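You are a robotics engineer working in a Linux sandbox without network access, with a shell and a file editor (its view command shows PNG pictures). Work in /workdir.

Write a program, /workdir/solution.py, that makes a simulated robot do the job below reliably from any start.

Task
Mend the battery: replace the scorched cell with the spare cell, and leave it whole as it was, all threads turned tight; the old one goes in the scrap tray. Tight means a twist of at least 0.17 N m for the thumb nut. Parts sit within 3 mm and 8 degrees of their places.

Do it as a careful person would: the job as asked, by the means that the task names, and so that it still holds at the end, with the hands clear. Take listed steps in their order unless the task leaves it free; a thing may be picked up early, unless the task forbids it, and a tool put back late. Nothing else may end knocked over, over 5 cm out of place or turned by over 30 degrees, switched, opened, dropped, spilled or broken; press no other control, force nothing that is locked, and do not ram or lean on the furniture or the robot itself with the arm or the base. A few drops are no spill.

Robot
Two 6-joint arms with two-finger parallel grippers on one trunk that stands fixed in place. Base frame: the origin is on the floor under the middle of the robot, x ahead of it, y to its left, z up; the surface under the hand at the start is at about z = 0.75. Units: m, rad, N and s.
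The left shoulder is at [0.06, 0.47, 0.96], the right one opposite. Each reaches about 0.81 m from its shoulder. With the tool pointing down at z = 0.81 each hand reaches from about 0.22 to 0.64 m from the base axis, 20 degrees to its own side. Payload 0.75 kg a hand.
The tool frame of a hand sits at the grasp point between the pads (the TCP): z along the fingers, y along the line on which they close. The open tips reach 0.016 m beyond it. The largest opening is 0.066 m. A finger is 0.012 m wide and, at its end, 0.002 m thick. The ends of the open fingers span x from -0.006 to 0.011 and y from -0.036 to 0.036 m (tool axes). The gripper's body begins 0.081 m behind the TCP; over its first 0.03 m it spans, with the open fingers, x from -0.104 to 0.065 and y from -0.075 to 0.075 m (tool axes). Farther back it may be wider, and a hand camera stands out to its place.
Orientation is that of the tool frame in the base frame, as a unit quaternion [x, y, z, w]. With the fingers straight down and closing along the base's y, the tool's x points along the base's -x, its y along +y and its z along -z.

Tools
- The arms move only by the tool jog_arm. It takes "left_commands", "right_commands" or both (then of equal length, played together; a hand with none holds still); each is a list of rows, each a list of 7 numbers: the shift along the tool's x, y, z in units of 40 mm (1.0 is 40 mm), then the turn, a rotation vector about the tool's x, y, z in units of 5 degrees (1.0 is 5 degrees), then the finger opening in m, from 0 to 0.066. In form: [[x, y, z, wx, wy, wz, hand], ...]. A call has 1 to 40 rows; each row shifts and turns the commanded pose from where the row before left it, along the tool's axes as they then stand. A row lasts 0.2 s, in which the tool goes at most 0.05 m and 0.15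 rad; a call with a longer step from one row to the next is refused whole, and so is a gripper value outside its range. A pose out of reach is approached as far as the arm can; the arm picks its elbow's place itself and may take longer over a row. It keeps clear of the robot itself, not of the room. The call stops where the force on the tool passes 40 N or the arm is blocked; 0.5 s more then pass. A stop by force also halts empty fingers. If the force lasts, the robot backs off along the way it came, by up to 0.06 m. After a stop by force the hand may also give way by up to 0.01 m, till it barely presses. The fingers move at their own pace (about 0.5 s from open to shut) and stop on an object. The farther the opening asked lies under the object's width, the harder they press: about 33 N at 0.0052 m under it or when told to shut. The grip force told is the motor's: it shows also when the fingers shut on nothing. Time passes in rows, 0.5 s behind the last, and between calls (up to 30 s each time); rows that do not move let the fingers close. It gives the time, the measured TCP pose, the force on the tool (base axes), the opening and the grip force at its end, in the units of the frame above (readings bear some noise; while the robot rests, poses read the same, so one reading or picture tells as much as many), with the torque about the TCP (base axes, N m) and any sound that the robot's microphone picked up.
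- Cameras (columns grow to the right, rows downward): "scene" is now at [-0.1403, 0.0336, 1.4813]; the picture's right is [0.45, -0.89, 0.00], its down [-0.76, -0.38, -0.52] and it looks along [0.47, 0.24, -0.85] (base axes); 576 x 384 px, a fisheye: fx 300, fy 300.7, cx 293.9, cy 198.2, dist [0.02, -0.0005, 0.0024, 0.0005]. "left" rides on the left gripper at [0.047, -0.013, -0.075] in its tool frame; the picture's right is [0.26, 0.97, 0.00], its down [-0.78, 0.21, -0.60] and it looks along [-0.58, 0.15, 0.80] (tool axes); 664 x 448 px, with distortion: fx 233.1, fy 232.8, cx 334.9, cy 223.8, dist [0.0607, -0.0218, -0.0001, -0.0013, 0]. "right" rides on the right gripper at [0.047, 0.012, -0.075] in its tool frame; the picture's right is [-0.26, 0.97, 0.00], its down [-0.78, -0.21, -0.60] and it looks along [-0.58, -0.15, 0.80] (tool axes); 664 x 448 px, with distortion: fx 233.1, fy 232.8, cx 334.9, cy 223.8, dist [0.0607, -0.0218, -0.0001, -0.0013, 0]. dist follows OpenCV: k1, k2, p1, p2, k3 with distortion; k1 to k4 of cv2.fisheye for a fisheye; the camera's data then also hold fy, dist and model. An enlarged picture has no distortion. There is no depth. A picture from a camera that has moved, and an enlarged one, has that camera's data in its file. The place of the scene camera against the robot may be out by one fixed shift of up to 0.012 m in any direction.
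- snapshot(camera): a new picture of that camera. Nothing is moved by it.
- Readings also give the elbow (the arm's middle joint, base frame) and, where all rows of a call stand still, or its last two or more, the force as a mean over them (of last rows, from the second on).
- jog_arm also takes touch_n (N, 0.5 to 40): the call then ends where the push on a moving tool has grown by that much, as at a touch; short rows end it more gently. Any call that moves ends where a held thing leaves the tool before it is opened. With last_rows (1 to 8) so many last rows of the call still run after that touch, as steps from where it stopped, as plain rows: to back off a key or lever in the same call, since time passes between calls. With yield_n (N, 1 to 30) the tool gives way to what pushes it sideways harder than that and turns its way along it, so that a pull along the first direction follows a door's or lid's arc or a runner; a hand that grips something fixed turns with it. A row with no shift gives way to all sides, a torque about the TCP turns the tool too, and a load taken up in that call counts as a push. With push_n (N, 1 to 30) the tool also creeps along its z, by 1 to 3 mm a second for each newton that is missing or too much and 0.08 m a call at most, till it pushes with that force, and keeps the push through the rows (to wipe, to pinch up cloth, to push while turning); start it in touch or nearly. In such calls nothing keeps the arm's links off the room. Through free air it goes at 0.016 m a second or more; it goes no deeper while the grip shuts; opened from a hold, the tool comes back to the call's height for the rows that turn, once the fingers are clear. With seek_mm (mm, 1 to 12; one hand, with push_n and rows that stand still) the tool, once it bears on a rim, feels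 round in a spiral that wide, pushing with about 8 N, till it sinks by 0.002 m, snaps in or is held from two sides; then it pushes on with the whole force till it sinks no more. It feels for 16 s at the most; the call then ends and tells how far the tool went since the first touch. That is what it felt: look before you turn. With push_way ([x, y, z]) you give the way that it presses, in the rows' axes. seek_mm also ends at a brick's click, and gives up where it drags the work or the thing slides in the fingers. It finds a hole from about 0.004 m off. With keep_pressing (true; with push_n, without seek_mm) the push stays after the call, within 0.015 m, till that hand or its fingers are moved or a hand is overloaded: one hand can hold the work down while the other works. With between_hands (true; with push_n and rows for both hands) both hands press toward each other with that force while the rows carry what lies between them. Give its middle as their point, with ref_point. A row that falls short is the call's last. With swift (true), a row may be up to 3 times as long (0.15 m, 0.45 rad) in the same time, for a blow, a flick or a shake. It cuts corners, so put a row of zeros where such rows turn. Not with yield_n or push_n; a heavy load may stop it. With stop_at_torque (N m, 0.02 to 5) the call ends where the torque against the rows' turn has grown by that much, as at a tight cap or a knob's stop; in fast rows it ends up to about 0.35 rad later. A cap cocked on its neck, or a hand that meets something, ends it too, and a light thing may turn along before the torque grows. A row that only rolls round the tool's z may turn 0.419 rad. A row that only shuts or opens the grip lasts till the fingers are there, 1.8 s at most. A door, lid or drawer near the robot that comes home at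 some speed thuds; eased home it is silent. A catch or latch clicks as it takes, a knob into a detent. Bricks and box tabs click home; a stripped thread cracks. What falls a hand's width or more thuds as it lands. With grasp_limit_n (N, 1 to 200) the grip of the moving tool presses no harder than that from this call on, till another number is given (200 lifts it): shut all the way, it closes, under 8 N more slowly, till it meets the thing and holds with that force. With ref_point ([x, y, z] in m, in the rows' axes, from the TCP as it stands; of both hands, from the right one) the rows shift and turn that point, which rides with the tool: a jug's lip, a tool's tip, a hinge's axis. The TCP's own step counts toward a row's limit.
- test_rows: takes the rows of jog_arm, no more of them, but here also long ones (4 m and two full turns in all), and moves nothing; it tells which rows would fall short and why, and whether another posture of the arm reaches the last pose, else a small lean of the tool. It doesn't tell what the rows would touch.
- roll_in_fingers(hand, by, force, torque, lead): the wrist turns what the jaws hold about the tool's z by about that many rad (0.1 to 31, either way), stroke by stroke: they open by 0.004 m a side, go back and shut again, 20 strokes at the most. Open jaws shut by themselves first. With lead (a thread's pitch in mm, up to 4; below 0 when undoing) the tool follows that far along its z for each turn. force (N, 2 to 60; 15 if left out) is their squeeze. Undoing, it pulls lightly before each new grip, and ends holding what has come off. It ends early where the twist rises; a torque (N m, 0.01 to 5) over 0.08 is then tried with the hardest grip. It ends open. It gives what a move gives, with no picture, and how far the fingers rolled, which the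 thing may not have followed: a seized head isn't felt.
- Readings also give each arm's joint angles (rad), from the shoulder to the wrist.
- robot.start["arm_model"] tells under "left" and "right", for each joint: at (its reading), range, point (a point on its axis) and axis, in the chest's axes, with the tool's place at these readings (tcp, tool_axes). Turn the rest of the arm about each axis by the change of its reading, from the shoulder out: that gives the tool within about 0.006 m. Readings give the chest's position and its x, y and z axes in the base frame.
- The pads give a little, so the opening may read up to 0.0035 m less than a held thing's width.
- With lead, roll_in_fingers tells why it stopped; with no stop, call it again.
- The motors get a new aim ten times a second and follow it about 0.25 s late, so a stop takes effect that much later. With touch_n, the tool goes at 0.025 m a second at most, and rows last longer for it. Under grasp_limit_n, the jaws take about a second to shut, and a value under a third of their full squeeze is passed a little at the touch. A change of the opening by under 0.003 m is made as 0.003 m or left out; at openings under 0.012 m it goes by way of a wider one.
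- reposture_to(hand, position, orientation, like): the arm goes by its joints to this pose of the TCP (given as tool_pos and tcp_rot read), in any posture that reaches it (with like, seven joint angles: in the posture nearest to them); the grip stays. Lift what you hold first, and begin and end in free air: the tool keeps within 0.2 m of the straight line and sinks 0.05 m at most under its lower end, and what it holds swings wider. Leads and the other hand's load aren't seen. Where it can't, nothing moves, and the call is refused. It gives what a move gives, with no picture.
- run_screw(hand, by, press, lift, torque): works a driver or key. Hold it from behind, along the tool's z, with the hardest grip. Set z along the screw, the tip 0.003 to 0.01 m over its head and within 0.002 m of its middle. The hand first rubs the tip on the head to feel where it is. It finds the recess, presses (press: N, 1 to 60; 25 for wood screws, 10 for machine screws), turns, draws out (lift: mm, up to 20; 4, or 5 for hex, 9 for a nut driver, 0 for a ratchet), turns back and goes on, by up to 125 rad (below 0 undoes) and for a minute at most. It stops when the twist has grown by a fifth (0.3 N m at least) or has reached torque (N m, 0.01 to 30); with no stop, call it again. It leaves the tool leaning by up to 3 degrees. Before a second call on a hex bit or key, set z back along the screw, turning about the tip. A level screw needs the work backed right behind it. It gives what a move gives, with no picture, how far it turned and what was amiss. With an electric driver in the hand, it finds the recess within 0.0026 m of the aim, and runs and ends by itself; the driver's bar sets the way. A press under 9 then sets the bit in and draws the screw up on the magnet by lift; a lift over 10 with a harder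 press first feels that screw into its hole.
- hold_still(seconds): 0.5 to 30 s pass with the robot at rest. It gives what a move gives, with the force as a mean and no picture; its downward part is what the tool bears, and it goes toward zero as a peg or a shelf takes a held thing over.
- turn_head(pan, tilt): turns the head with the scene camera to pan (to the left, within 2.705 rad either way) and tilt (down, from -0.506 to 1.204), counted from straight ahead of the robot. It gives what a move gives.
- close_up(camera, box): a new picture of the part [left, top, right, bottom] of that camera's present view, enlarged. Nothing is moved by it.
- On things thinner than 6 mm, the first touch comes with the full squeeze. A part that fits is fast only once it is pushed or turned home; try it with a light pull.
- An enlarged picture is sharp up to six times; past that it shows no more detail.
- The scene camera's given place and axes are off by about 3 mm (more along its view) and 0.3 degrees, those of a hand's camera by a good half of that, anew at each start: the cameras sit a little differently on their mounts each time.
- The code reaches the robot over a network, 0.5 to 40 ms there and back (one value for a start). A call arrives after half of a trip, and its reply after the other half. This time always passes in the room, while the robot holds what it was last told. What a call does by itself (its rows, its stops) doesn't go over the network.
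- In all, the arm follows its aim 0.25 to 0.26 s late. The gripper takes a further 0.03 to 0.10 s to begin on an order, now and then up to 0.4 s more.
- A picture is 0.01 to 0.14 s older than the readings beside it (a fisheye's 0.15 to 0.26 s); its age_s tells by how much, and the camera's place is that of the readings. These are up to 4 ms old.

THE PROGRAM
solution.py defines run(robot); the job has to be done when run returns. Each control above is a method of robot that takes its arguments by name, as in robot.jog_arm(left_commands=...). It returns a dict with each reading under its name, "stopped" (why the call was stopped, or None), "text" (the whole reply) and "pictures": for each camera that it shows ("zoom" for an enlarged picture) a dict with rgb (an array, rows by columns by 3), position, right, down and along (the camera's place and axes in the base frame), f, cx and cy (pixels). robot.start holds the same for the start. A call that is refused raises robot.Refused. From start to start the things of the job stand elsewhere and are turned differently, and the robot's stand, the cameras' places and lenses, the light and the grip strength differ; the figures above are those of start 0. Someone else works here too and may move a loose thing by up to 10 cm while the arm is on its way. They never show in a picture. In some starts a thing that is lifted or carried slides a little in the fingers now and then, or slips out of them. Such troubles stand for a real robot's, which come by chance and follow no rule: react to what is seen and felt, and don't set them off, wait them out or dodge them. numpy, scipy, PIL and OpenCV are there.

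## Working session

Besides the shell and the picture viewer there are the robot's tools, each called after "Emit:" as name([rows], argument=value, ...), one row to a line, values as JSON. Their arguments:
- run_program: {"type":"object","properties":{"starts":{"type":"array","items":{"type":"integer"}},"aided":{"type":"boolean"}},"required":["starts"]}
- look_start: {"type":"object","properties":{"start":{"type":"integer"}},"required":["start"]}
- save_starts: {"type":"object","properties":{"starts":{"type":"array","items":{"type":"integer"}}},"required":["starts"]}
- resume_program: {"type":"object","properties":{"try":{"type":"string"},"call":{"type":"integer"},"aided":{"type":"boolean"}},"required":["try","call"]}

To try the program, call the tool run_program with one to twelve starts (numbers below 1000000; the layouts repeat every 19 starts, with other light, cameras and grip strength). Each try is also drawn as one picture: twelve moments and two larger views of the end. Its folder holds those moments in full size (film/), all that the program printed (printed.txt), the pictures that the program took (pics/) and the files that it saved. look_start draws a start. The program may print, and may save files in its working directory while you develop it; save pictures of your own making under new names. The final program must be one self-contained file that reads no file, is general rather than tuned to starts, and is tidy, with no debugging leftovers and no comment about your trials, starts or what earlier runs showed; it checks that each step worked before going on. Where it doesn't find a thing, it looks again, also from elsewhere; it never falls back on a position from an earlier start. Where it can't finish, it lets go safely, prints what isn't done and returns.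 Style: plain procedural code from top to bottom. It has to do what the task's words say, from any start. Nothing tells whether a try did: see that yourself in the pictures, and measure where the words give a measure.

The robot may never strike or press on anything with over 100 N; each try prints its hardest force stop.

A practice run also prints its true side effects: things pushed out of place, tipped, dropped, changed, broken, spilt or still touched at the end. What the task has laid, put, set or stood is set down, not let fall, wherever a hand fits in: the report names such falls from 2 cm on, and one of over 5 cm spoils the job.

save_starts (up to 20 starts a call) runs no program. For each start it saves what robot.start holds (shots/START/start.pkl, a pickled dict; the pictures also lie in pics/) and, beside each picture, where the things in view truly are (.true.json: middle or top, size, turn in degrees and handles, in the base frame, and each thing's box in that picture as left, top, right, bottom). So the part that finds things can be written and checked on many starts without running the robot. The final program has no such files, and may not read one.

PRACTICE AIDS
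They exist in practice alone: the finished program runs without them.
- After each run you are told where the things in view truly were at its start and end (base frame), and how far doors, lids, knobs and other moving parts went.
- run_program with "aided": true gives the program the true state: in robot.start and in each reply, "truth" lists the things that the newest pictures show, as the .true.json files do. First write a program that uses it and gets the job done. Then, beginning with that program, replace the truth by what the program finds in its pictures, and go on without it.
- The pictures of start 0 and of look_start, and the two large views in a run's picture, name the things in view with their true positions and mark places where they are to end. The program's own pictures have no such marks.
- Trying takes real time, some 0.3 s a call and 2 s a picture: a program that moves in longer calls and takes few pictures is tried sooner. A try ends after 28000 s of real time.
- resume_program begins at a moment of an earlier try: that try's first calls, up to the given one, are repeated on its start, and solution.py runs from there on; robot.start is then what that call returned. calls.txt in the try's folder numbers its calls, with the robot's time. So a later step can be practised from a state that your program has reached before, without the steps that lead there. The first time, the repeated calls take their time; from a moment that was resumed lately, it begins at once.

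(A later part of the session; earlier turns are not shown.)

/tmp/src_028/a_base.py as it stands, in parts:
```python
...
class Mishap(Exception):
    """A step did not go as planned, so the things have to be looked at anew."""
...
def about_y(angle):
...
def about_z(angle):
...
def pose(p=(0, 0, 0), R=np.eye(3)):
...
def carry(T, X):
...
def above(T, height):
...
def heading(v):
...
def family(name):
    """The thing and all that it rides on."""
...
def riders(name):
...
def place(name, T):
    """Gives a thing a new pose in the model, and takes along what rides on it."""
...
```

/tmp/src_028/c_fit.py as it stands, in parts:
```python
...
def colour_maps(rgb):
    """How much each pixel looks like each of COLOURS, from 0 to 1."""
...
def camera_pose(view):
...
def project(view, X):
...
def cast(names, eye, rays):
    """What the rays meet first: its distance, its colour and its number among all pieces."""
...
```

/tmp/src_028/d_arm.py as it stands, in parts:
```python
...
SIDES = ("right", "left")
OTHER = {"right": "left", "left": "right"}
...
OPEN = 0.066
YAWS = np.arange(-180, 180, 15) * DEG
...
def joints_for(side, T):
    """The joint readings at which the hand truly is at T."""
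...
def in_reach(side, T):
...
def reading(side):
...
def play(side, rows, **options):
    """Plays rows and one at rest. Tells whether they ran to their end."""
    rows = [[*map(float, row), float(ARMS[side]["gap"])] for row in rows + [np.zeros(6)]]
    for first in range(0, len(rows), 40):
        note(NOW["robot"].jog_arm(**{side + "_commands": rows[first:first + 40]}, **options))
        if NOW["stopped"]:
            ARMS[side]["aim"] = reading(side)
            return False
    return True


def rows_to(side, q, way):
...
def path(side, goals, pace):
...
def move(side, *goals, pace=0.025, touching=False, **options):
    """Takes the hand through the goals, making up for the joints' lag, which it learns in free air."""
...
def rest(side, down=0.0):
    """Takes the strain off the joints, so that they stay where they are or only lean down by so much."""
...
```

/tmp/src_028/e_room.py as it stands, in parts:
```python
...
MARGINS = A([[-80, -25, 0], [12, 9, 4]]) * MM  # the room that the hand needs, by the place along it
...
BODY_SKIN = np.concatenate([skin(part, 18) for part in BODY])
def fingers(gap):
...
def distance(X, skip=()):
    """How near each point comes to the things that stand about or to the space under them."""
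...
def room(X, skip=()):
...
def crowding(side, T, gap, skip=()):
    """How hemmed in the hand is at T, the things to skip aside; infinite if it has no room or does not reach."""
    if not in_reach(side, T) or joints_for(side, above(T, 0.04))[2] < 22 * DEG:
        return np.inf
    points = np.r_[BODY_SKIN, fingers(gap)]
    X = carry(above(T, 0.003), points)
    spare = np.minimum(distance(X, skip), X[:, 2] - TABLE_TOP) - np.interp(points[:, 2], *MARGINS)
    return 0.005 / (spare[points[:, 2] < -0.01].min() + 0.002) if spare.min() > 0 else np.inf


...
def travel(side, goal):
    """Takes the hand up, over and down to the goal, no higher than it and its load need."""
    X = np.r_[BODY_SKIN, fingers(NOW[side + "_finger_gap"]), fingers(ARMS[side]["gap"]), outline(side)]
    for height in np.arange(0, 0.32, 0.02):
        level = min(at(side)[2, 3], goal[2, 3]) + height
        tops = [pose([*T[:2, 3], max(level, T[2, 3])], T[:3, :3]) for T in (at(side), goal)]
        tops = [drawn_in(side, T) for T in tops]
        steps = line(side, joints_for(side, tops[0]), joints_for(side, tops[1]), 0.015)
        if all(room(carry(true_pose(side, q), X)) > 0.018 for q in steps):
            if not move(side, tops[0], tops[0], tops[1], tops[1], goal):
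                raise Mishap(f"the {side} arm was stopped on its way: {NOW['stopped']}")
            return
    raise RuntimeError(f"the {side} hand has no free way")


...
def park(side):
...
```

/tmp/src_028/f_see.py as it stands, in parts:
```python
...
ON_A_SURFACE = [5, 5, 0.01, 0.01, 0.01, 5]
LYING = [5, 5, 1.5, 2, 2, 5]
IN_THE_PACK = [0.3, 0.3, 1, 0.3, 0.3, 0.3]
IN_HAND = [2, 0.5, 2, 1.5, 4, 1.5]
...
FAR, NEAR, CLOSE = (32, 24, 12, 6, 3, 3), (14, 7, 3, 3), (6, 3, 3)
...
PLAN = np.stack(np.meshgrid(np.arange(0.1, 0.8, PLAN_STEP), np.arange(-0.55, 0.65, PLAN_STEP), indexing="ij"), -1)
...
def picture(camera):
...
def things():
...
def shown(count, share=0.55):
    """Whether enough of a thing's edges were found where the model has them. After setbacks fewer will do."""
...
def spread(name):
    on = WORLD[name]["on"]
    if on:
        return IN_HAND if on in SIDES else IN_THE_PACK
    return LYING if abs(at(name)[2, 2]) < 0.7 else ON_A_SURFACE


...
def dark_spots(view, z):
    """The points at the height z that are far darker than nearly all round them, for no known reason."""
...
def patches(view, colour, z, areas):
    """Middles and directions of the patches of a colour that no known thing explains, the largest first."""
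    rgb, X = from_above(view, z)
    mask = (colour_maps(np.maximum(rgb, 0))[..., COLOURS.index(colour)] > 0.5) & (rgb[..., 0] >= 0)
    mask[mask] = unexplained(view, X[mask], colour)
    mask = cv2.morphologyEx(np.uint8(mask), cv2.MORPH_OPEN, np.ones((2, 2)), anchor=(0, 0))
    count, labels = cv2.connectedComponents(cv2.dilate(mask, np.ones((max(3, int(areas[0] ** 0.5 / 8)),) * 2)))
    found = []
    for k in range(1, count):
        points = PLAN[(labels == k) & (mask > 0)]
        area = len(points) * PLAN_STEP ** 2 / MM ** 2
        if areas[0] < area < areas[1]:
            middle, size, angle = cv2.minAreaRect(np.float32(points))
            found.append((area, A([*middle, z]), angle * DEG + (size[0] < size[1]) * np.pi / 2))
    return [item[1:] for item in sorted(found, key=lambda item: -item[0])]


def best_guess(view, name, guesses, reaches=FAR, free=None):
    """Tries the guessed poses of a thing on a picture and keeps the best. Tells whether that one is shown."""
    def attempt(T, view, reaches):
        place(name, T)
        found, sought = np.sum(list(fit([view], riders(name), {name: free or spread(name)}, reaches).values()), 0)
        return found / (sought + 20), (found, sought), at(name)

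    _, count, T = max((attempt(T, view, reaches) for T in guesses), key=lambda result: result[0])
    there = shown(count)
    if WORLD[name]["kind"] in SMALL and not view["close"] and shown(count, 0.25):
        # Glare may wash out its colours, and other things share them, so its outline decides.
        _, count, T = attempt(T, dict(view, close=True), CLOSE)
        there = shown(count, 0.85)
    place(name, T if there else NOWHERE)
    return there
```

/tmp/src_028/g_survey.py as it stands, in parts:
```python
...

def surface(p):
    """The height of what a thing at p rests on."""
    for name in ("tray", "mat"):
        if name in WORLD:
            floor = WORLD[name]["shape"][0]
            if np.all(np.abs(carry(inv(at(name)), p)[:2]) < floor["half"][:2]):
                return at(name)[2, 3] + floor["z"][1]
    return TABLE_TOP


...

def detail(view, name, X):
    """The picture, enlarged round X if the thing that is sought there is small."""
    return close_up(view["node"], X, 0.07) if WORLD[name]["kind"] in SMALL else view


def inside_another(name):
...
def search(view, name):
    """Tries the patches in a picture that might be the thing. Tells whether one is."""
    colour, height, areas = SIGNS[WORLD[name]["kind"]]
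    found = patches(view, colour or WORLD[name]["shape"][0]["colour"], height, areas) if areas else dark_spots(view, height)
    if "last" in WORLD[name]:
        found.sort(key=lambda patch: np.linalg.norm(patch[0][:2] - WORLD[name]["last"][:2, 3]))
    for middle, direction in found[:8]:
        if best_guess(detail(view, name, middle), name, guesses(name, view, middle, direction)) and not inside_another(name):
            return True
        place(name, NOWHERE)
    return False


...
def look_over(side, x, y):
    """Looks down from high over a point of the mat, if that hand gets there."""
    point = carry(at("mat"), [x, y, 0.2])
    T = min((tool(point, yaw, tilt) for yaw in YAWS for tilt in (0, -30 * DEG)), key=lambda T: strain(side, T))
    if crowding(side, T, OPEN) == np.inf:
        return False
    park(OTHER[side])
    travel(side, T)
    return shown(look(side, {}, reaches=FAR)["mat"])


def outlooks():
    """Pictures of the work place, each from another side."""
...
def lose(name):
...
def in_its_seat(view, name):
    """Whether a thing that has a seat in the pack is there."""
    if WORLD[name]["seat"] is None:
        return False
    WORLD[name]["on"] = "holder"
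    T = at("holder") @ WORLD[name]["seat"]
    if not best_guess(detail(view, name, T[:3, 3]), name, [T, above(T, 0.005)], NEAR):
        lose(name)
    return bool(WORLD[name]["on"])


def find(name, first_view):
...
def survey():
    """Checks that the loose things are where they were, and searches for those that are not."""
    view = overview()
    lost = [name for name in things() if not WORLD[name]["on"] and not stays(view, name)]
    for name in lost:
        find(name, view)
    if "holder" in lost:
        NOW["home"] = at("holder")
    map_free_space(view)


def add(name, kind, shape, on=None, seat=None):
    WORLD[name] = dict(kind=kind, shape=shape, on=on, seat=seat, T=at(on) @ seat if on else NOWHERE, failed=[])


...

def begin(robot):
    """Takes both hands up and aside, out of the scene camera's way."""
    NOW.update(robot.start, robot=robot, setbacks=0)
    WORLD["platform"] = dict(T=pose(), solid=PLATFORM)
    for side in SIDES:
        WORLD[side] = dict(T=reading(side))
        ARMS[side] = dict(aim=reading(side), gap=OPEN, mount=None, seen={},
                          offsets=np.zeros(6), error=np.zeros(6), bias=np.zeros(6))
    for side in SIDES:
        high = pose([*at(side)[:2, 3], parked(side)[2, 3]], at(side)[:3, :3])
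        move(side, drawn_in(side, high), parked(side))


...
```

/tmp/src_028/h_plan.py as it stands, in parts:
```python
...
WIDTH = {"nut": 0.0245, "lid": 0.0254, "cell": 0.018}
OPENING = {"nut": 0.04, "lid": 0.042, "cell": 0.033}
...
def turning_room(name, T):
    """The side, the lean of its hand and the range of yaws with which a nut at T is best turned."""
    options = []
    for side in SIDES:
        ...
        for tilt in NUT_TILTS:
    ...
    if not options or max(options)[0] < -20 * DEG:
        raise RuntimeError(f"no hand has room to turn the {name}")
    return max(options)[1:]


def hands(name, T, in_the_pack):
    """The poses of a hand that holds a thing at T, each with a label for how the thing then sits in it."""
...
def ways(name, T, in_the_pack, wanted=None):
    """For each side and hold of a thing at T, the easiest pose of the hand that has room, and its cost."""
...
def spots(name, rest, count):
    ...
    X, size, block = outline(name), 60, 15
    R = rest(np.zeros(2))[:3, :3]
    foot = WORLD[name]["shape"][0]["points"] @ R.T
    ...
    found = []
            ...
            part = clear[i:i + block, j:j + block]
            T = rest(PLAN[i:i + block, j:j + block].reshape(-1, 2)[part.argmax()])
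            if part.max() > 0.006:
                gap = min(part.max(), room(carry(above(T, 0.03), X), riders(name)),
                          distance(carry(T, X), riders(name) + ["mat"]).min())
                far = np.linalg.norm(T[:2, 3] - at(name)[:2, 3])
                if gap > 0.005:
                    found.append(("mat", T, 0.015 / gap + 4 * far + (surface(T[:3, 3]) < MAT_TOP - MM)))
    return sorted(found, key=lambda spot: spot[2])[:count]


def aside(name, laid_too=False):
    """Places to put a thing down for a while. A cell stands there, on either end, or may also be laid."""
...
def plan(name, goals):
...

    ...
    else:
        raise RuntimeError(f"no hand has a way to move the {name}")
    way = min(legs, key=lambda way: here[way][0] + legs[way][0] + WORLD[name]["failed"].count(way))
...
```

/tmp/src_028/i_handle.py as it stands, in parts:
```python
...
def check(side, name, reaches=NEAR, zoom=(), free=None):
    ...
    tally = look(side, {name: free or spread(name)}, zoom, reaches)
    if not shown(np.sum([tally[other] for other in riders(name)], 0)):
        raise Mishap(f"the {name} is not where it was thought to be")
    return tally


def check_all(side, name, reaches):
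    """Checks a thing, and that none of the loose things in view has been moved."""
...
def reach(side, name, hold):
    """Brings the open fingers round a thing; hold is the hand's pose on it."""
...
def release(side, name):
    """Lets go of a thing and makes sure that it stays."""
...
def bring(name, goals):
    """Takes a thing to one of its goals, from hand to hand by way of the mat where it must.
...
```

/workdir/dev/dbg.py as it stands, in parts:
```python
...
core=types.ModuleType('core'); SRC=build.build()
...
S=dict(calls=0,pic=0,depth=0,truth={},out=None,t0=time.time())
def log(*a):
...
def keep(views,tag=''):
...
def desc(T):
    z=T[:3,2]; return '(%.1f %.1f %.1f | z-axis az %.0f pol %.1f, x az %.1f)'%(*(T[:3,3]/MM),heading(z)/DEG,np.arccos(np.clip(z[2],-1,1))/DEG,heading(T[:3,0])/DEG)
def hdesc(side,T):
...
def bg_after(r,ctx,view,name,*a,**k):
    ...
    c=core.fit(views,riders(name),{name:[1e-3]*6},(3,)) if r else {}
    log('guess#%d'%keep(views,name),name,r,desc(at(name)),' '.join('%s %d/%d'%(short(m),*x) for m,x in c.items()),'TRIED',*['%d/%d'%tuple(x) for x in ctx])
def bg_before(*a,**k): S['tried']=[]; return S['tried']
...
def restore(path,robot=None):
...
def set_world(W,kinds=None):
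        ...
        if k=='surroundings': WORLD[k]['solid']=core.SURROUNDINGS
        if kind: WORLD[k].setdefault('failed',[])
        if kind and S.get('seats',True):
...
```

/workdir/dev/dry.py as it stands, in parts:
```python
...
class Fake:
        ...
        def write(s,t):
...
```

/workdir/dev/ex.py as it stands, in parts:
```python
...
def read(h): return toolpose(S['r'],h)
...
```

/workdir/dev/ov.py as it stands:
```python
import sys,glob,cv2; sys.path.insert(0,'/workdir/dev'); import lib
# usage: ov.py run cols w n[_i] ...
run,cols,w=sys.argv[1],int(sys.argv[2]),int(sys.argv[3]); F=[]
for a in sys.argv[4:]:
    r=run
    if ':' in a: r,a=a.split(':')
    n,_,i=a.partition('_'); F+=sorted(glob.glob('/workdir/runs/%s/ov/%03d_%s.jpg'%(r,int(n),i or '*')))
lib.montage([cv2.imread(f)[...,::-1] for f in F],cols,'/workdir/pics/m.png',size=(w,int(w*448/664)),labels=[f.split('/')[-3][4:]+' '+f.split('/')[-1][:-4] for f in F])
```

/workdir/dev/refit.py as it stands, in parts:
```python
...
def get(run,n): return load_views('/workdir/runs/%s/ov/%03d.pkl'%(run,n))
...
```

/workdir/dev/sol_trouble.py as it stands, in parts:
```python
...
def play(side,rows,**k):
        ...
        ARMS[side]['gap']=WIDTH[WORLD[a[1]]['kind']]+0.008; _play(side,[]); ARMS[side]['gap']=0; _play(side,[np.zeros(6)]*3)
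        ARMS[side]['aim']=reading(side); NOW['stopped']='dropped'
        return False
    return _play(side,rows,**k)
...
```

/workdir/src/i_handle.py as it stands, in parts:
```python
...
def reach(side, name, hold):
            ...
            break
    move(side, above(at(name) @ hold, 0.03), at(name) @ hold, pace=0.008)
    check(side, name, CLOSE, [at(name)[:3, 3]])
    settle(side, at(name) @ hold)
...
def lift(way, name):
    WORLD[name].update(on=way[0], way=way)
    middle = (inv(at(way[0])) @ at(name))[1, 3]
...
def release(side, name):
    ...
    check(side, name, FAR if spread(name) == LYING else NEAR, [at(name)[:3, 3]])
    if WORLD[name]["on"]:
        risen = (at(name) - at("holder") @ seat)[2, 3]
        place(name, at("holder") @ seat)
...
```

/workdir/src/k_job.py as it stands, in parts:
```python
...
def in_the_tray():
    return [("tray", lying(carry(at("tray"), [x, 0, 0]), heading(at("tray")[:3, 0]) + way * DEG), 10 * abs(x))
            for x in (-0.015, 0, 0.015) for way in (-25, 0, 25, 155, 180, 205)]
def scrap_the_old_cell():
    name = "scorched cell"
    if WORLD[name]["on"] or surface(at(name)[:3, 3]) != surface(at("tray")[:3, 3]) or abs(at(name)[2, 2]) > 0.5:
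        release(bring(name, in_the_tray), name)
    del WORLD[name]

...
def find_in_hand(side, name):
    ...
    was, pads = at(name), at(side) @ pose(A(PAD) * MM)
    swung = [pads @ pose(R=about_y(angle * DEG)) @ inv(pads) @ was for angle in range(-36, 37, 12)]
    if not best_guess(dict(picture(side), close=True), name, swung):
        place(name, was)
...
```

```bash
cd /workdir && cat runs/02[678]_*/out.txt | grep -E 'look#' | grep -o -E 'scorched [0-9]+/[0-9]+' | awk '{split($2,a,"/"); if(a[2]>40) print a[1]/a[2]}' | sort -n | awk '{v[NR]=$1} END{print NR, v[1],v[2],v[3],v[5],v[10],v[20],v[50],v[int(NR/2)]}'; python dev/ov.py 032_start103 3 440 109 110 119_1 >/dev/null; cp pics/m.png pics/m1.png; python dev/ov.py 032_start106 3 440 79 80 81 > /dev/null; python -c "
import cv2,numpy as np
a,b=cv2.imread('pics/m1.png'),cv2.imread('pics/m.png'); cv2.imwrite('pics/m.png',np.vstack([a,b]))"
```

```text
621 0.1375 0.141026 0.153846 0.426667 0.76 0.796117 0.844037 0.950311
```

View /workdir/pics/m.png

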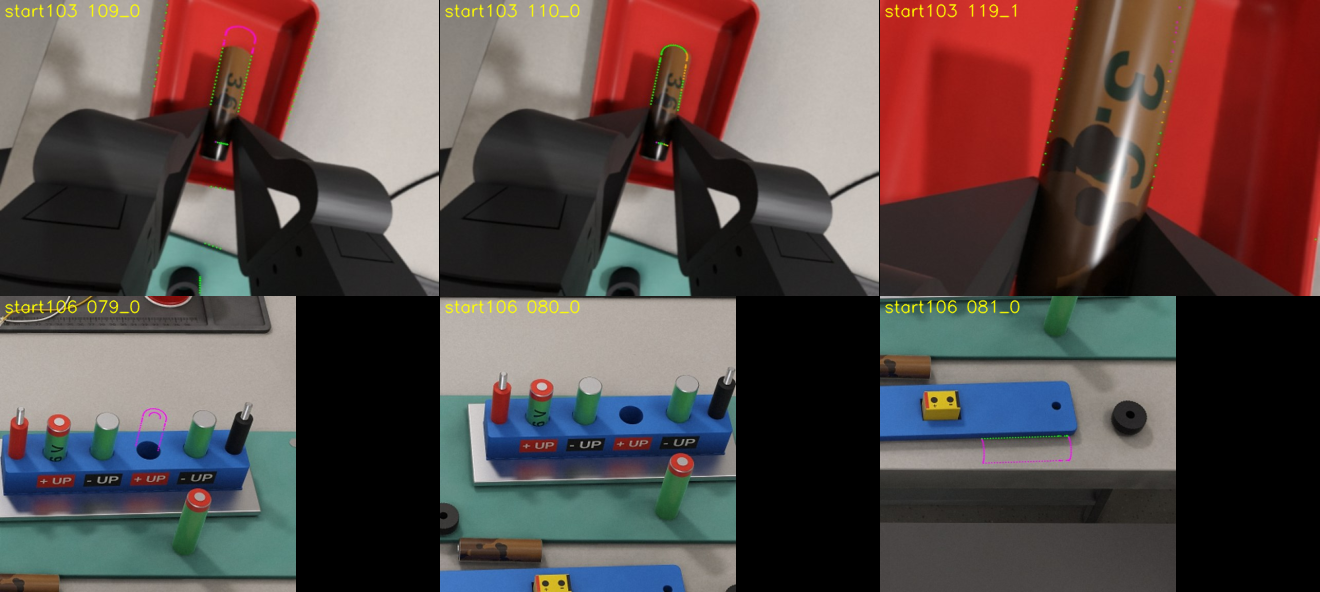

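```bash
cd /workdir && cat > dev/t19.py <<'E'
import sys,glob; sys.path.insert(0,'/workdir/dev')
from refit import *
dbg.S['out']=open('/dev/null','w')
def state(run,n):
    restore(sorted(glob.glob('/workdir/runs/%s/cp_*.pkl'%run),key=os.path.getmtime)[-1]); d=get(run,n); set_world(d['world']); return d
if __name__=='__main__':
  for run,n,name in [('032_start79',27,'nut on the red post'),('032_start80',45,'nut on the black post'),('032_start95',135,'spare cell'),('032_start109',148,'spare cell')]:
    state(run,n); best=[]
    for hold,H in core.hands(name,at(name),False):
        for side in SIDES:
            if core.in_reach(side,H) and core.joints_for(side,above(H,0.04))[2]>22*DEG:
                row=[]
                for gap in (OPENING[WORLD[name]['kind']],WIDTH[WORLD[name]['kind']]+0.008):
                    P=np.r_[BODY_SKIN,fingers(gap)]; X=carry(above(H,0.003),P)
                    sp=np.minimum(core.distance(X,riders(name)),X[:,2]-TABLE_TOP)-np.interp(P[:,2],*MARGINS); row+=[sp.min()/MM,P[sp.argmin(),2]/MM]
                best.append((row[2],side,hdesc(side,H),np.round(row)))
    print(run,len(best)); [print('  ',b[1:]) for b in sorted(best,key=lambda b:-b[0])[:2]]
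    print('  here',len(core.ways(name,at(name),False)),'aside',len(core.aside(name)))
E
python dev/t19.py
```

```text
032_start79 17
   ('right', '(540.1 -15.6 771.4 yaw 30 lean -25 q [ 46  71  39 -10  46  22])', array([ -0., -96.,  -0., -96.]))
   ('right', '(540.6 -16.2 771.4 yaw 45 lean -25 q [44 71 41  0 44 -1])', array([ -3., -96.,  -3., -96.]))
  here 0 aside 80
032_start80 148
   ('right', '(274.5 -130.3 776.5 yaw -90 lean -0 q [ 58  40  96   0  45 152])', array([ -5., -59.,  -4.,  16.]))
   ('right', '(274.5 -130.3 776.5 yaw -45 lean -0 q [ 58  40  96   0  45 107])', array([ -5., -59.,  -4.,  16.]))
  here 0 aside 80
032_start95 14
   ('right', '(491.9 -172.1 771.5 yaw -12 lean -10 q [35 54 70 -7 49 60])', array([ -2., -81.,  -2., -81.]))
   ('right', '(512.1 -176.5 774.1 yaw -12 lean -0 q [31 61 56  3 62 50])', array([-3., 16., -3., 16.]))
  here 0 aside 120
032_start109 10
   ('right', '(536.3 -162.0 771.3 yaw 9 lean -20 q [ 35  57  68 -13  39  37])', array([-4., 16., -4., 16.]))
   ('right', '(538.4 -161.7 771.4 yaw 9 lean -10 q [33 61 56 -4 54 28])', array([-4., 16., -4., 16.]))
  here 0 aside 120
```

```bash
cd /workdir && python - <<'E'
def edit(p,*pairs):
    s=open(p).read()
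    for a,b in pairs:
        assert s.count(a)==1,(p,a,s.count(a))
        s=s.replace(a,b)
    open(p,'w').write(s)
s=open('src/g_survey.py').read()
old=s[s.index('def surface(p):'):s.index('def detail(')]
new='''def ground(p, skip=()):
    """The point under or over p on which a thing would come to rest."""
    names = [name for name in things() if name not in skip and family(name)[-1] not in SIDES]
    return A([p[0], p[1], max(TABLE_TOP, 2 - cast(names, A([p[0], p[1], 2]), A([-UP]))[0][0])])


def supports(view, X, height):
    """The points on which a thing may rest if the picture shows it at X, so high over them."""
    eye = camera_pose(view)[:3, 3]

    def under(level):
        return eye + (X - eye) * (level + height - eye[2]) / (X - eye)[2] - height * UP

    tops = [(ground(under(level))[2], level) for level in np.arange(TABLE_TOP, 0.86, 0.003)]
    return [under(top) for top in sorted({round(top, 3) for top, level in tops if abs(top - level) < 0.008})]


def resting(p, direction=0.0, height=0.0, lean=0.0):
    return pose(p + height * MM * UP, about_z(direction) @ about_y(lean))


def standing(p, lean=0.0):
    return resting(p, 0, CELL_LENGTH / 2, lean)


def lying(p, direction):
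    return resting(p, direction, CELL_RADIUS, np.pi / 2)


def guesses(name, view, middle, direction):
    """The poses in which a thing might make a patch with this middle and direction."""
    kind = WORLD[name]["kind"]
    both = (direction, direction + np.pi)
    if kind == "cell":
        return ([standing(p, lean) for p in supports(view, middle, 0.028) for lean in (0, np.pi)]
                + [lying(p, way) for p in supports(view, middle, 0.009) for way in both])
    if kind == "nut":
        return [resting(p + 0.008 * about_z(way)[:, 0]) for p in supports(view, middle, 0.009) for way in YAWS[::6]]
    if kind == "mat":
        return [pose(middle, about_z(way + np.pi / 2)) for way in both]
    if kind == "tray":
        return [resting(ground(middle), direction)]
    # The pack and its lid face about the way that they faced before, at first the robot.
    before = heading(WORLD[name].get("last", pose())[:3, 0])
    facing = max(A(both) + np.pi / 2, key=lambda way: np.cos(way - before))
    return [resting(p, facing) for p in (supports(view, middle, 0.01) if kind == "lid" else [ground(middle)])]


'''
edit('src/g_survey.py',(old,new),
('''        if best_guess(detail(view, name, middle), name, guesses(name, view, middle, direction)) and not inside_another(name):
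            return True
''','''        poses = guesses(name, view, middle, direction)
        if poses and best_guess(detail(view, name, middle), name, poses) and not inside_another(name):
            return True
'''),
('''    for name in lost:
        find(name, view)
    if "holder"''','''    for name in lost:
        WORLD[name]["fallen"] = WORLD[name]["kind"] in WIDTH
        find(name, view)
    if "holder"'''),
('''T=at(on) @ seat if on else NOWHERE, failed=[])''','''T=at(on) @ seat if on else NOWHERE,
                       fallen=False, failed=[])'''),
)
edit('src/f_see.py',
('''IN_THE_PACK =''','''FALLEN = [5, 5, 5, 8, 8, 8]
IN_THE_PACK ='''),
('''    return LYING if abs(at(name)[2, 2]) < 0.7 else ON_A_SURFACE''','''    return FALLEN if WORLD[name]["fallen"] else LYING if abs(at(name)[2, 2]) < 0.7 else ON_A_SURFACE'''))
edit('src/h_plan.py',
('''    R = rest(np.zeros(2))[:3, :3]''','''    R = rest(np.zeros(3))[:3, :3]'''),
('''            T = rest(PLAN[i:i + block, j:j + block].reshape(-1, 2)[part.argmax()])
            if part.max() > 0.006:
''','''            if part.max() > 0.006:
                p = ground(PLAN[i:i + block, j:j + block].reshape(-1, 2)[part.argmax()], set(things()) - {"mat"})
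                T = rest(p)
'''),
('''(surface(T[:3, 3]) < MAT_TOP - MM)''','''(p[2] < MAT_TOP - MM)'''),
('''        raise RuntimeError(f"no hand has a way to move the {name}")''','''        raise Mishap(f"no hand has a way to move the {name}")'''),
('''        raise RuntimeError(f"no hand has room to turn the {name}")''','''        raise Mishap(f"no hand has room to turn the {name}")'''))
edit('src/e_room.py',
('''    """How hemmed in the hand is at T, the things to skip aside; infinite if it has no room or does not reach."""''',
'''    """How hemmed in the hand is at T, the things to skip aside; infinite if it has no room or does not reach.

    After setbacks less room will do."""'''),
('''    spare = np.minimum(distance(X, skip), X[:, 2] - TABLE_TOP) - np.interp(points[:, 2], *MARGINS)
''','''    needed = np.interp(points[:, 2], *MARGINS) * (1 - 0.12 * NOW["setbacks"])
    spare = np.minimum(distance(X, skip), X[:, 2] - TABLE_TOP) - needed
'''),
('''            if not move(side, tops[0], tops[0], tops[1], tops[1], goal):
                raise Mishap(f"the {side} arm was stopped on its way: {NOW['stopped']}")
            return
''','''            move(side, tops[0], tops[0], tops[1], tops[1], goal)
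            return
'''))
edit('src/d_arm.py',
('''    """Plays rows and one at rest. Tells whether they ran to their end."""''','''    """Plays rows and one at rest. Tells whether they ran to their end, if the options ask for a stop."""'''),
('''            ARMS[side]["aim"] = reading(side)
            return False
''','''            ARMS[side]["aim"] = reading(side)
            if not options:
                raise Mishap(f"the {side} arm was {NOW['stopped']}")
            return False
'''))
edit('src/i_handle.py',
('''    park(OTHER[side])
    ARMS[side]["gap"] = OPEN
    travel(side, above(at(name) @ hold, 0.04))
    check_all(side, name, FAR)
    ARMS[side]["gap"] = OPENING[WORLD[name]["kind"]]
''','''    gap, over = OPENING[WORLD[name]["kind"]], above(at(name) @ hold, 0.04)
    park(OTHER[side])
    ARMS[side]["gap"] = OPEN if crowding(side, over, OPEN, riders(name)) < np.inf else gap
    travel(side, over)
    check_all(side, name, FAR)
    ARMS[side]["gap"] = gap
'''),
('''    move(side, above(at(name) @ hold, 0.03), at(name) @ hold, pace=0.008)
''','''    if room(carry(above(at(name) @ hold, 0.003), np.r_[BODY_SKIN, fingers(gap)]), riders(name)) < 0.5 * MM:
        raise Mishap(f"the {side} hand has no room round the {name}")
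    move(side, above(at(name) @ hold, 0.03), at(name) @ hold, pace=0.008)
'''),
('''    WORLD[name].update(on=way[0], way=way)''','''    WORLD[name].update(on=way[0], way=way, fallen=False)'''))
edit('src/k_job.py',
('''    if WORLD[name]["on"]:
        release(bring(name, lambda: aside(name)), name)''','''    if WORLD[name]["on"] or WORLD[name]["fallen"]:
        release(bring(name, lambda: aside(name)), name)'''),
('''lying(carry(at("tray"), [x, 0, 0]), heading''','''lying(carry(at("tray"), [x, 0, 0.004]), heading'''),
('''    if WORLD[name]["on"] or surface(at(name)[:3, 3]) != surface(at("tray")[:3, 3]) or abs(at(name)[2, 2]) > 0.5:
        release(bring(name, in_the_tray), name)
''','''    if WORLD[name]["on"] or np.any(np.abs(carry(inv(at("tray")), at(name)[:3, 3])) > [0.055, 0.035, 0.022]):
        release(bring(name, in_the_tray), name)
'''),
('''    swung = [pads @ pose(R=about_y(angle * DEG)) @ inv(pads) @ was for angle in range(-36, 37, 12)]
    if not best_guess(dict(picture(side), close=True), name, swung):''','''    poses = [pads @ pose(R=about_y(swing * DEG)) @ inv(pads) @ was @ pose([0, 0, slide * MM])
             for swing in range(-36, 37, 12) for slide in (-8, 0, 8)]
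    if not best_guess(dict(picture(side), close=True), name, poses):'''),
('''    begin(robot)
    try:
''','''    try:
        begin(robot)
'''))
edit('dev/dbg.py',("if kind: WORLD[k].setdefault('failed',[])","if kind: WORLD[k].setdefault('failed',[]); WORLD[k].setdefault('fallen',False)"))
edit('dev/sol_trouble.py',("NOW['stopped']='dropped'\n        return False","NOW['stopped']='dropped'\n        raise Mishap('dropped')"))
E
grep -n "surface(" src/*.py; export OMP_NUM_THREADS=1; /tmp/dry1.sh 028_start53; cat dev/t14.py | head -30
```

```text
028_start53: scorched-right scorched-left spare-right spare-left spare-right time 533.5999999999883 calls 306 cpu 42.482790041 
import sys,glob,re; sys.path.insert(0,'/workdir/dev')
from refit import *
dbg.S['out']=open('/dev/null','w'); dbg.keep=lambda *a:0
for run in sorted(glob.glob('/workdir/runs/02[67]_*')):
    r=run.split('/')[-1]; d=get(r,3); set_world(d['world']); v=d['views'][0]; name='spare cell'; T=at(name)
    C=camera_pose(v); ray=C[:3,:3]@[(v['rgb'].shape[1]/2-v['cx'])/v['f'],(v['rgb'].shape[0]/2-v['cy'])/v['f'],1]; m=C[:3,3]+ray*(0.762-C[2,3])/ray[2]
    place(name,NOWHERE); ok=core.best_guess(v,name,core.guesses(name,v,m,heading(T[:3,2])))
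    print(r,ok,core.inside_another(name),np.round(between(T,at(name))[:3]/MM,1),'%.2f'%(T[:3,2]@at(name)[:3,2]),end=' | ')
```

```bash
cd /workdir && cat > dev/t20.py <<'E'
import sys,glob,re; sys.path.insert(0,'/workdir/dev')
from refit import *
dbg.S['out']=open('/dev/null','w'); dbg.keep=lambda *a:0
cases=[]
for run in sorted(glob.glob('/workdir/runs/02[78]_*')): r=run.split('/')[-1]; cases.append((r,0,'spare cell',None))
for run in sorted(glob.glob('/workdir/runs/032_*')+glob.glob('/workdir/runs/028_start64')):
    r=run.split('/')[-1]; L=open(run+'/out.txt').read().split('\n'); first=None
    for l in L:
        if 'RECOVER' in l: first=None
        m=re.search(r'guess#(\d+) (.*) (True|False) \((\S+) (\S+) (\S+)',l)
        if m and m[2]=='mat' and int(m[1])>5: first=int(m[1])
        if m and first and 'cell' in m[2] and m[3]=='True' and len(re.findall(r'\d+/\d+',l.split('TRIED')[1]))>3: cases.append((r,first,m[2],A([float(x) for x in m.groups()[3:]])*MM))
cases+=[('032_start106',70,'scorched cell',A([.347,-.07,.759])),('032_start98',113,'spare cell',A([.28,-.064,.774]))]
def cand(v,name,k):
    colour=WORLD[name]['shape'][0]['colour']
    return core.patches(v,colour,0.762,(150,2500))
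if __name__=='__main__':
  for r,n,name,p in cases:
    d=get(r,n if n else 1); v=d['views'][0]
    if p is None: set_world(get(r,3)['world']); p=at(name)[:3,3].copy()
    else: set_world(d['world'])
    place(name,NOWHERE); eye=camera_pose(v)[:3,3]; q=eye+(p-eye)*(0.762-eye[2])/(p-eye)[2]
    F=cand(v,name,0); D=[np.linalg.norm(f[0]-q)/MM for f in F]
    print(r[-3:],name[:2],len(F),'%d@%d'%(min(D),np.argmin(D)) if F else '-',end=' | ')
E
python dev/t20.py
```

```text
t38 sp 1 13@0 | t41 sp 1 11@0 | t44 sp 1 8@0 | t48 sp 1 8@0 | t59 sp 1 13@0 | t62 sp 1 13@0 | t65 sp 1 13@0 | t70 sp 1 12@0 | t71 sp 1 12@0 | t73 sp 1 13@0 | t74 sp 1 12@0 | t75 sp 1 12@0 | t29 sp 1 8@0 | t36 sp 1 12@0 | t40 sp 1 12@0 | t43 sp 1 13@0 | t44 sp 1 8@0 | t46 sp 1 13@0 | t48 sp 1 8@0 | t53 sp 1 2@0 | t56 sp 1 12@0 | t64 sp 1 2@0 | t65 sp 1 13@0 | t74 sp 1 11@0 | t64 sp 1 2@0 | 103 sc 15 51@12 | 103 sp 3 13@0 | 106 sc 14 144@7 | 109 sc 16 81@4 | 109 sc 17 72@5 | 109 sp 1 6@0 | t95 sc 17 9@6 | t95 sc 17 9@6 | t95 sp 1 9@0 | t96 sc 13 13@7 | t96 sc 13 13@7 | t98 sc 21 10@13 | t98 sc 21 12@13 | 106 sc 14 119@11 | t98 sp 1 14@0 | 
```

```bash
cd /workdir && python - <<'E'
exec(open('dev/edit.py').read()) if False else None
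open('dev/edit.py','w').write('''def edit(p,*pairs):
    s=open(p).read()
    for a,b in pairs:
        assert s.count(a)==1,(p,a,s.count(a))
        s=s.replace(a,b)
    open(p,'w').write(s)
''')
exec(open('dev/edit.py').read())
edit('src/f_see.py',('''    mask = (colour_maps(np.maximum(rgb, 0))[..., COLOURS.index(colour)] > 0.5) & (rgb[..., 0] >= 0)
''','''    maps = colour_maps(np.maximum(rgb, 0))
    mask = (maps[..., COLOURS.index(colour)] > 0.5) & (maps[..., COLOURS.index("black")] < 0.5)
'''))
E
python dev/t20.py | cut -c300-
```

```text
t53 sp 1 2@0 | t56 sp 1 12@0 | t64 sp 1 2@0 | t65 sp 1 13@0 | t74 sp 1 11@0 | t64 sp 1 2@0 | 103 sc 2 226@1 | 103 sp 3 13@0 | 106 sc 3 185@0 | 109 sc 2 423@0 | 109 sc 2 285@0 | 109 sp 1 6@0 | t95 sc 3 187@2 | t95 sc 3 187@2 | t95 sp 1 9@0 | t96 sc 6 195@1 | t96 sc 6 195@1 | t98 sc 3 188@1 | t98 sc 3 191@1 | 106 sc 3 11@0 | t98 sp 1 14@0 | 
```

```bash
cd /workdir && python - <<'E'
import sys; sys.path.insert(0,'/workdir/dev')
from t20 import *
ims=[];ms=[];seen=set()
for r,n,name,p in cases:
    if name[:2]!='sc' or (r,tuple(np.round(p,2))) in seen: continue
    seen.add((r,tuple(np.round(p,2))))
    d=get(r,n); set_world(d['world']); v=d['views'][0]; u=project(v,p); s=45
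    im=cv2.getRectSubPix(v['rgb'],(2*s,2*s),tuple(map(float,u))); M=colour_maps(im)
    m=np.dstack([M[...,7]-M[...,6],0*M[...,6],M[...,6]])*255
    f=lambda a:cv2.resize(np.clip(a,0,255).astype(np.uint8),(160,160),interpolation=cv2.INTER_CUBIC)
    ims.append(np.vstack([f(im),f(m)])); print(r[-3:],n,np.round(p*1000))
cv2.imwrite('pics/m.png',np.hstack(ims)[...,::-1])
E
```

```text
103 62 [372. -38. 788.]
106 70 [150. -88. 760.]
109 67 [197. -76. 782.]
109 97 [346. -32. 788.]
t95 79 [ 404. -125.  788.]
t96 70 [364. -82. 764.]
t98 62 [411. -70. 788.]
t98 62 [426. -73. 764.]
106 70 [347. -70. 759.]
```

View /workdir/pics/m.png

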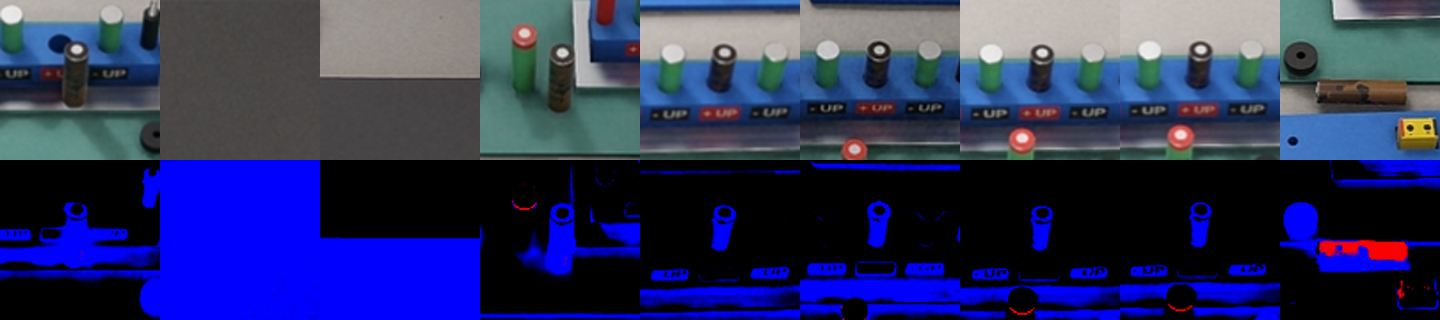

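```bash
cd /workdir && for n in 95 98 109; do echo == $n; grep -E 'guess#.*scorched|PLAN scorched|PRINT|DROP' runs/032_start$n/out.txt | sed 's/  */ /g; s/| z-axis//; s/scorched cell/sc/g' | awk '/DROP.*sc/{f=1} f' | cut -d' ' -f4- | cut -c1-150 | head -9; done
```

```text
== 95
DROP ('lift', 'sc') 4 of 5 (398.9 -121.2 828.7  az 159 pol 0.1, x az 2.4)
PRINT Trouble: the sc slipped out.
guess#86 sc False (0.0 0.0 9000.0  az -91 pol 0.0, x az 0.0) TRIED 20/75 12/81 26/76
guess#87 sc False (0.0 0.0 9000.0  az -90 pol 0.0, x az -0.0) TRIED 13/99 31/92 0/2 0/1 41/91
guess#88 sc True (403.7 -125.0 788.5  az -92 pol 0.0, x az 1.7) scorched 55/68 TRIED 57/70 16/41 31/33 32/34 67/68
guess#89 sc False (0.0 0.0 9000.0  az -90 pol 0.0, x az -0.0) TRIED 12/97 29/95 0/6 0/4 45/95
guess#90 sc False (0.0 0.0 9000.0  az -90 pol 0.0, x az 0.0) TRIED 15/60 15/29 13/50 13/51 16/25
guess#91 sc False (0.0 0.0 9000.0  az -90 pol 0.0, x az -0.0) TRIED 0/129 7/101 33/106 33/102 35/103
guess#92 sc False (0.0 0.0 9000.0  az -125 pol 0.0, x az 0.0) TRIED 22/119 19/92 14/118 17/93
== 98
DROP ('lift', 'sc') 4 of 5 (405.2 -66.3 828.0  az -1 pol 0.2, x az 1.5)
PRINT Trouble: the sc slipped out.
guess#69 sc False (0.0 0.0 9000.0  az -59 pol 0.0, x az -0.0) TRIED 19/72 11/79 32/76
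guess#70 sc False (0.0 0.0 9000.0  az 89 pol 0.0, x az -0.0) TRIED 8/99 28/80 0/2 0/1 38/79
guess#71 sc True (410.5 -69.8 788.5  az -62 pol 0.0, x az -2.0) scorched 48/70 TRIED 48/67 15/41 30/36 31/39 67/70
guess#72 sc False (0.0 0.0 9000.0  az -90 pol 0.0, x az -0.0) TRIED 13/99 29/90 0/2 0/2 38/90
guess#73 sc False (0.0 0.0 9000.0  az 90 pol 0.0, x az 0.0) TRIED 13/132 0/103 22/69 23/74 30/69
guess#74 sc False (0.0 0.0 9000.0  az 89 pol 0.0, x az -0.0) TRIED 16/112 11/89 1/65 1/62
guess#75 sc False (0.0 0.0 9000.0  az 88 pol 0.0, x az -0.0) TRIED 24/115 23/90 31/93 32/89 41/97
== 109
DROP ('carry', 'sc') 13 of 15 (340.3 -33.4 846.9  az 118 pol 0.8, x az -13.8)
PRINT Trouble: the right arm was stopped on its way: dropped.
guess#74 sc False (0.0 0.0 9000.0  az 90 pol 0.0, x az -0.0) TRIED 0/75 0/81
guess#75 sc False (0.0 0.0 9000.0  az -90 pol 0.0, x az -0.0) TRIED 0/123 7/86 30/95 30/94 31/94
guess#76 sc False (0.0 0.0 9000.0  az 91 pol 0.0, x az 0.0) TRIED 12/123 21/90 5/111 9/83 28/91
guess#77 sc False (0.0 0.0 9000.0  az 107 pol 0.0, x az 0.0) TRIED 25/124 15/89 4/112 25/89 33/87
guess#78 sc False (0.0 0.0 9000.0  az -89 pol 0.0, x az 0.0) TRIED 1/132 9/102 35/109 34/105 34/105
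guess#79 sc False (0.0 0.0 9000.0  az 90 pol 0.0, x az 0.0) TRIED 12/97 26/80 0/0 0/0 29/80
guess#80 sc False (0.0 0.0 9000.0  az -90 pol 0.0, x az 0.0) TRIED 14/99 22/77 0/0 0/0 33/77
```

```bash
cd /workdir && python - <<'E'
exec(open('dev/edit.py').read())
edit('src/g_survey.py',
('''    found = patches(view, colour or WORLD[name]["shape"][0]["colour"], height, areas) if areas else dark_spots(view, height)
''','''    colour = colour or WORLD[name]["shape"][0]["colour"]
    found = patches(view, colour, height, areas) if areas else []
    if colour in ("black", "brown"):
        found += dark_spots(view, height)
'''),
('''    WORLD[name]["on"] = "holder"
    T = at("holder") @ WORLD[name]["seat"]
    if not best_guess(detail(view, name, T[:3, 3]), name, [T, above(T, 0.005)], NEAR):
''','''    view = detail(view, name, (at("holder") @ WORLD[name]["seat"])[:3, 3])
    fit([view], riders("holder"), {"holder": ON_A_SURFACE}, NEAR)
    WORLD[name]["on"] = "holder"
    T = at("holder") @ WORLD[name]["seat"]
    if not best_guess(view, name, [T, above(T, 0.005)], NEAR):
'''),
('''        if poses and best_guess(detail(view, name, middle), name, poses) and not inside_another(name):
''','''        if poses and best_guess(detail(view, name, middle), name, poses) > 30 and not inside_another(name):
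'''))
edit('src/f_see.py',
('''keeps the best. Tells whether that one is shown."""''','''keeps the best.

    Tells how many of its edge points were found, or 0 if the picture does not show it."""'''),
('''    place(name, T if there else NOWHERE)
    return there
''','''    place(name, T if there else NOWHERE)
    return count[0] if there else 0
'''))
edit('src/i_handle.py',
('''for other in riders(name)], 0)):
        raise''','''for other in riders(name)], 0)):
        if WORLD[name]["on"] == "holder" and NOW["setbacks"] > 1:
            lose(name)
        raise'''))
edit('dev/t20.py',("return core.patches(v,colour,0.762,(150,2500))","return core.patches(v,colour,0.762,(150,2500))+(core.dark_spots(v,0.762) if colour=='brown' else [])"))
edit('dev/dbg.py',("log('guess#%d'%keep(views,name),name,r,","log('guess#%d'%keep(views,name),name,bool(r),"))
E
python dev/t20.py | cut -c400-; grep -h -E 'guess#[0-9]+ (tray|spare cell) True' runs/02[678]_*/out.txt | grep -o -E '(tray|spare) [0-9]+/[0-9]+' | tr '/' ' ' | sort -k2 -n | head -5
cat > dev/t21.py <<'E'
import sys; sys.path.insert(0,'/workdir/dev')
from refit import *
dbg.S['out']=sys.stdout; dbg.keep=lambda *a:0
core.detail=lambda v,*a:v
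R='nut on the red post'
for r,n,name in [('032_start95',86,'scorched cell'),('032_start98',69,'scorched cell')]:
    d=get(r,n); set_world(d['world']); core.lose(name); core.in_its_seat(d['views'][0],name)
for r,n,name,truth in [('032_start76',104,R,(383,-12,842)),('032_start87',35,R,(412,-52,764)),('032_start95',135,'spare cell',(495,-178,764)),('032_start98',120,'spare cell',(280,-64,774)),('032_start109',148,'spare cell',(547,-162,769)),('032_start79',27,R,(539,-22,750))]:
    d=get(r,n); set_world(d['world']); v=d['views'][0]; core.lose(name); WORLD[name]['fallen']=True
    C=camera_pose(v); ray=C[:3,:3]@[(v['rgb'].shape[1]/2-v['cx'])/v['f'],(v['rgb'].shape[0]/2-v['cy'])/v['f'],1]; m=C[:3,3]+ray*(0.762-C[2,3])/ray[2]
    print(r,truth); core.best_guess(v,name,core.guesses(name,v,m,0.1)); print('   inside',core.inside_another(name))
E
python dev/t21.py | sed 's/  */ /g' | cut -c1-220
```

```text
19 70@3 | 103 sp 3 13@0 | 106 sc 29 137@3 | 109 sc 27 156@2 | 109 sc 28 7@2 | 109 sp 1 6@0 | t95 sc 15 82@3 | t95 sc 15 82@3 | t95 sp 1 9@0 | t96 sc 37 42@7 | t96 sc 37 42@7 | t98 sc 12 80@3 | t98 sc 12 81@3 | 106 sc 29 11@0 | t98 sp 1 14@0 | 
tray 46 46
tray 46 46
tray 46 46
tray 46 46
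tray 46 46
 0 0.0 guess#0 scorched cell True (396.3 -123.2 797.5 | z-axis az -85 pol 0.0, x az 1.5) scorched 55/72 TRIED 55/72 17/77 70/72
 0 0.0 guess#0 scorched cell True (403.0 -68.8 797.5 | z-axis az -101 pol 0.1, x az 0.8) scorched 48/70 TRIED 49/71 12/77 69/70
032_start76 (383, -12, 842)
 0 0.0 guess#0 nut on the red post True (383.6 -9.4 838.7 | z-axis az 25 pol 1.4, x az 1.6) Nred 56/56 TRIED 17/17 15/15 17/18 17/17 21/21 21/21 16/16 22/22 56/56 56/56 46/46 54/54 57/57
 inside False
032_start87 (412, -52, 764)
 0 0.0 guess#0 nut on the red post True (407.6 -61.7 760.7 | z-axis az 73 pol 1.9, x az -2.8) Nred 60/60 TRIED 58/58 59/59 48/48 57/57 60/60
 inside False
032_start95 (495, -178, 764)
 0 0.0 guess#0 spare cell False (0.0 0.0 9000.0 | z-axis az 86 pol 0.0, x az -0.0) TRIED 66/165 71/140 70/140 39/142 89/139
 inside False
032_start98 (280, -64, 774)
 0 0.0 guess#0 spare cell False (0.0 0.0 9000.0 | z-axis az 51 pol 0.0, x az 0.0) TRIED 58/144 61/125 58/140 86/130 96/130
 inside False
032_start109 (547, -162, 769)
 0 0.0 guess#0 spare cell True (559.6 -160.7 753.1 | z-axis az -171 pol 90.2, x az 85.1) spare 65/79 TRIED 32/131 39/69 45/145 55/121 36/114 60/76 78/79
 inside False
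032_start79 (539, -22, 750)
 0 0.0 guess#0 nut on the red post True (542.5 -14.1 750.0 | z-axis az -29 pol 0.7, x az -1.2) Nred 61/61 TRIED 61/61 60/60 61/61 61/61 61/61
 inside False
```

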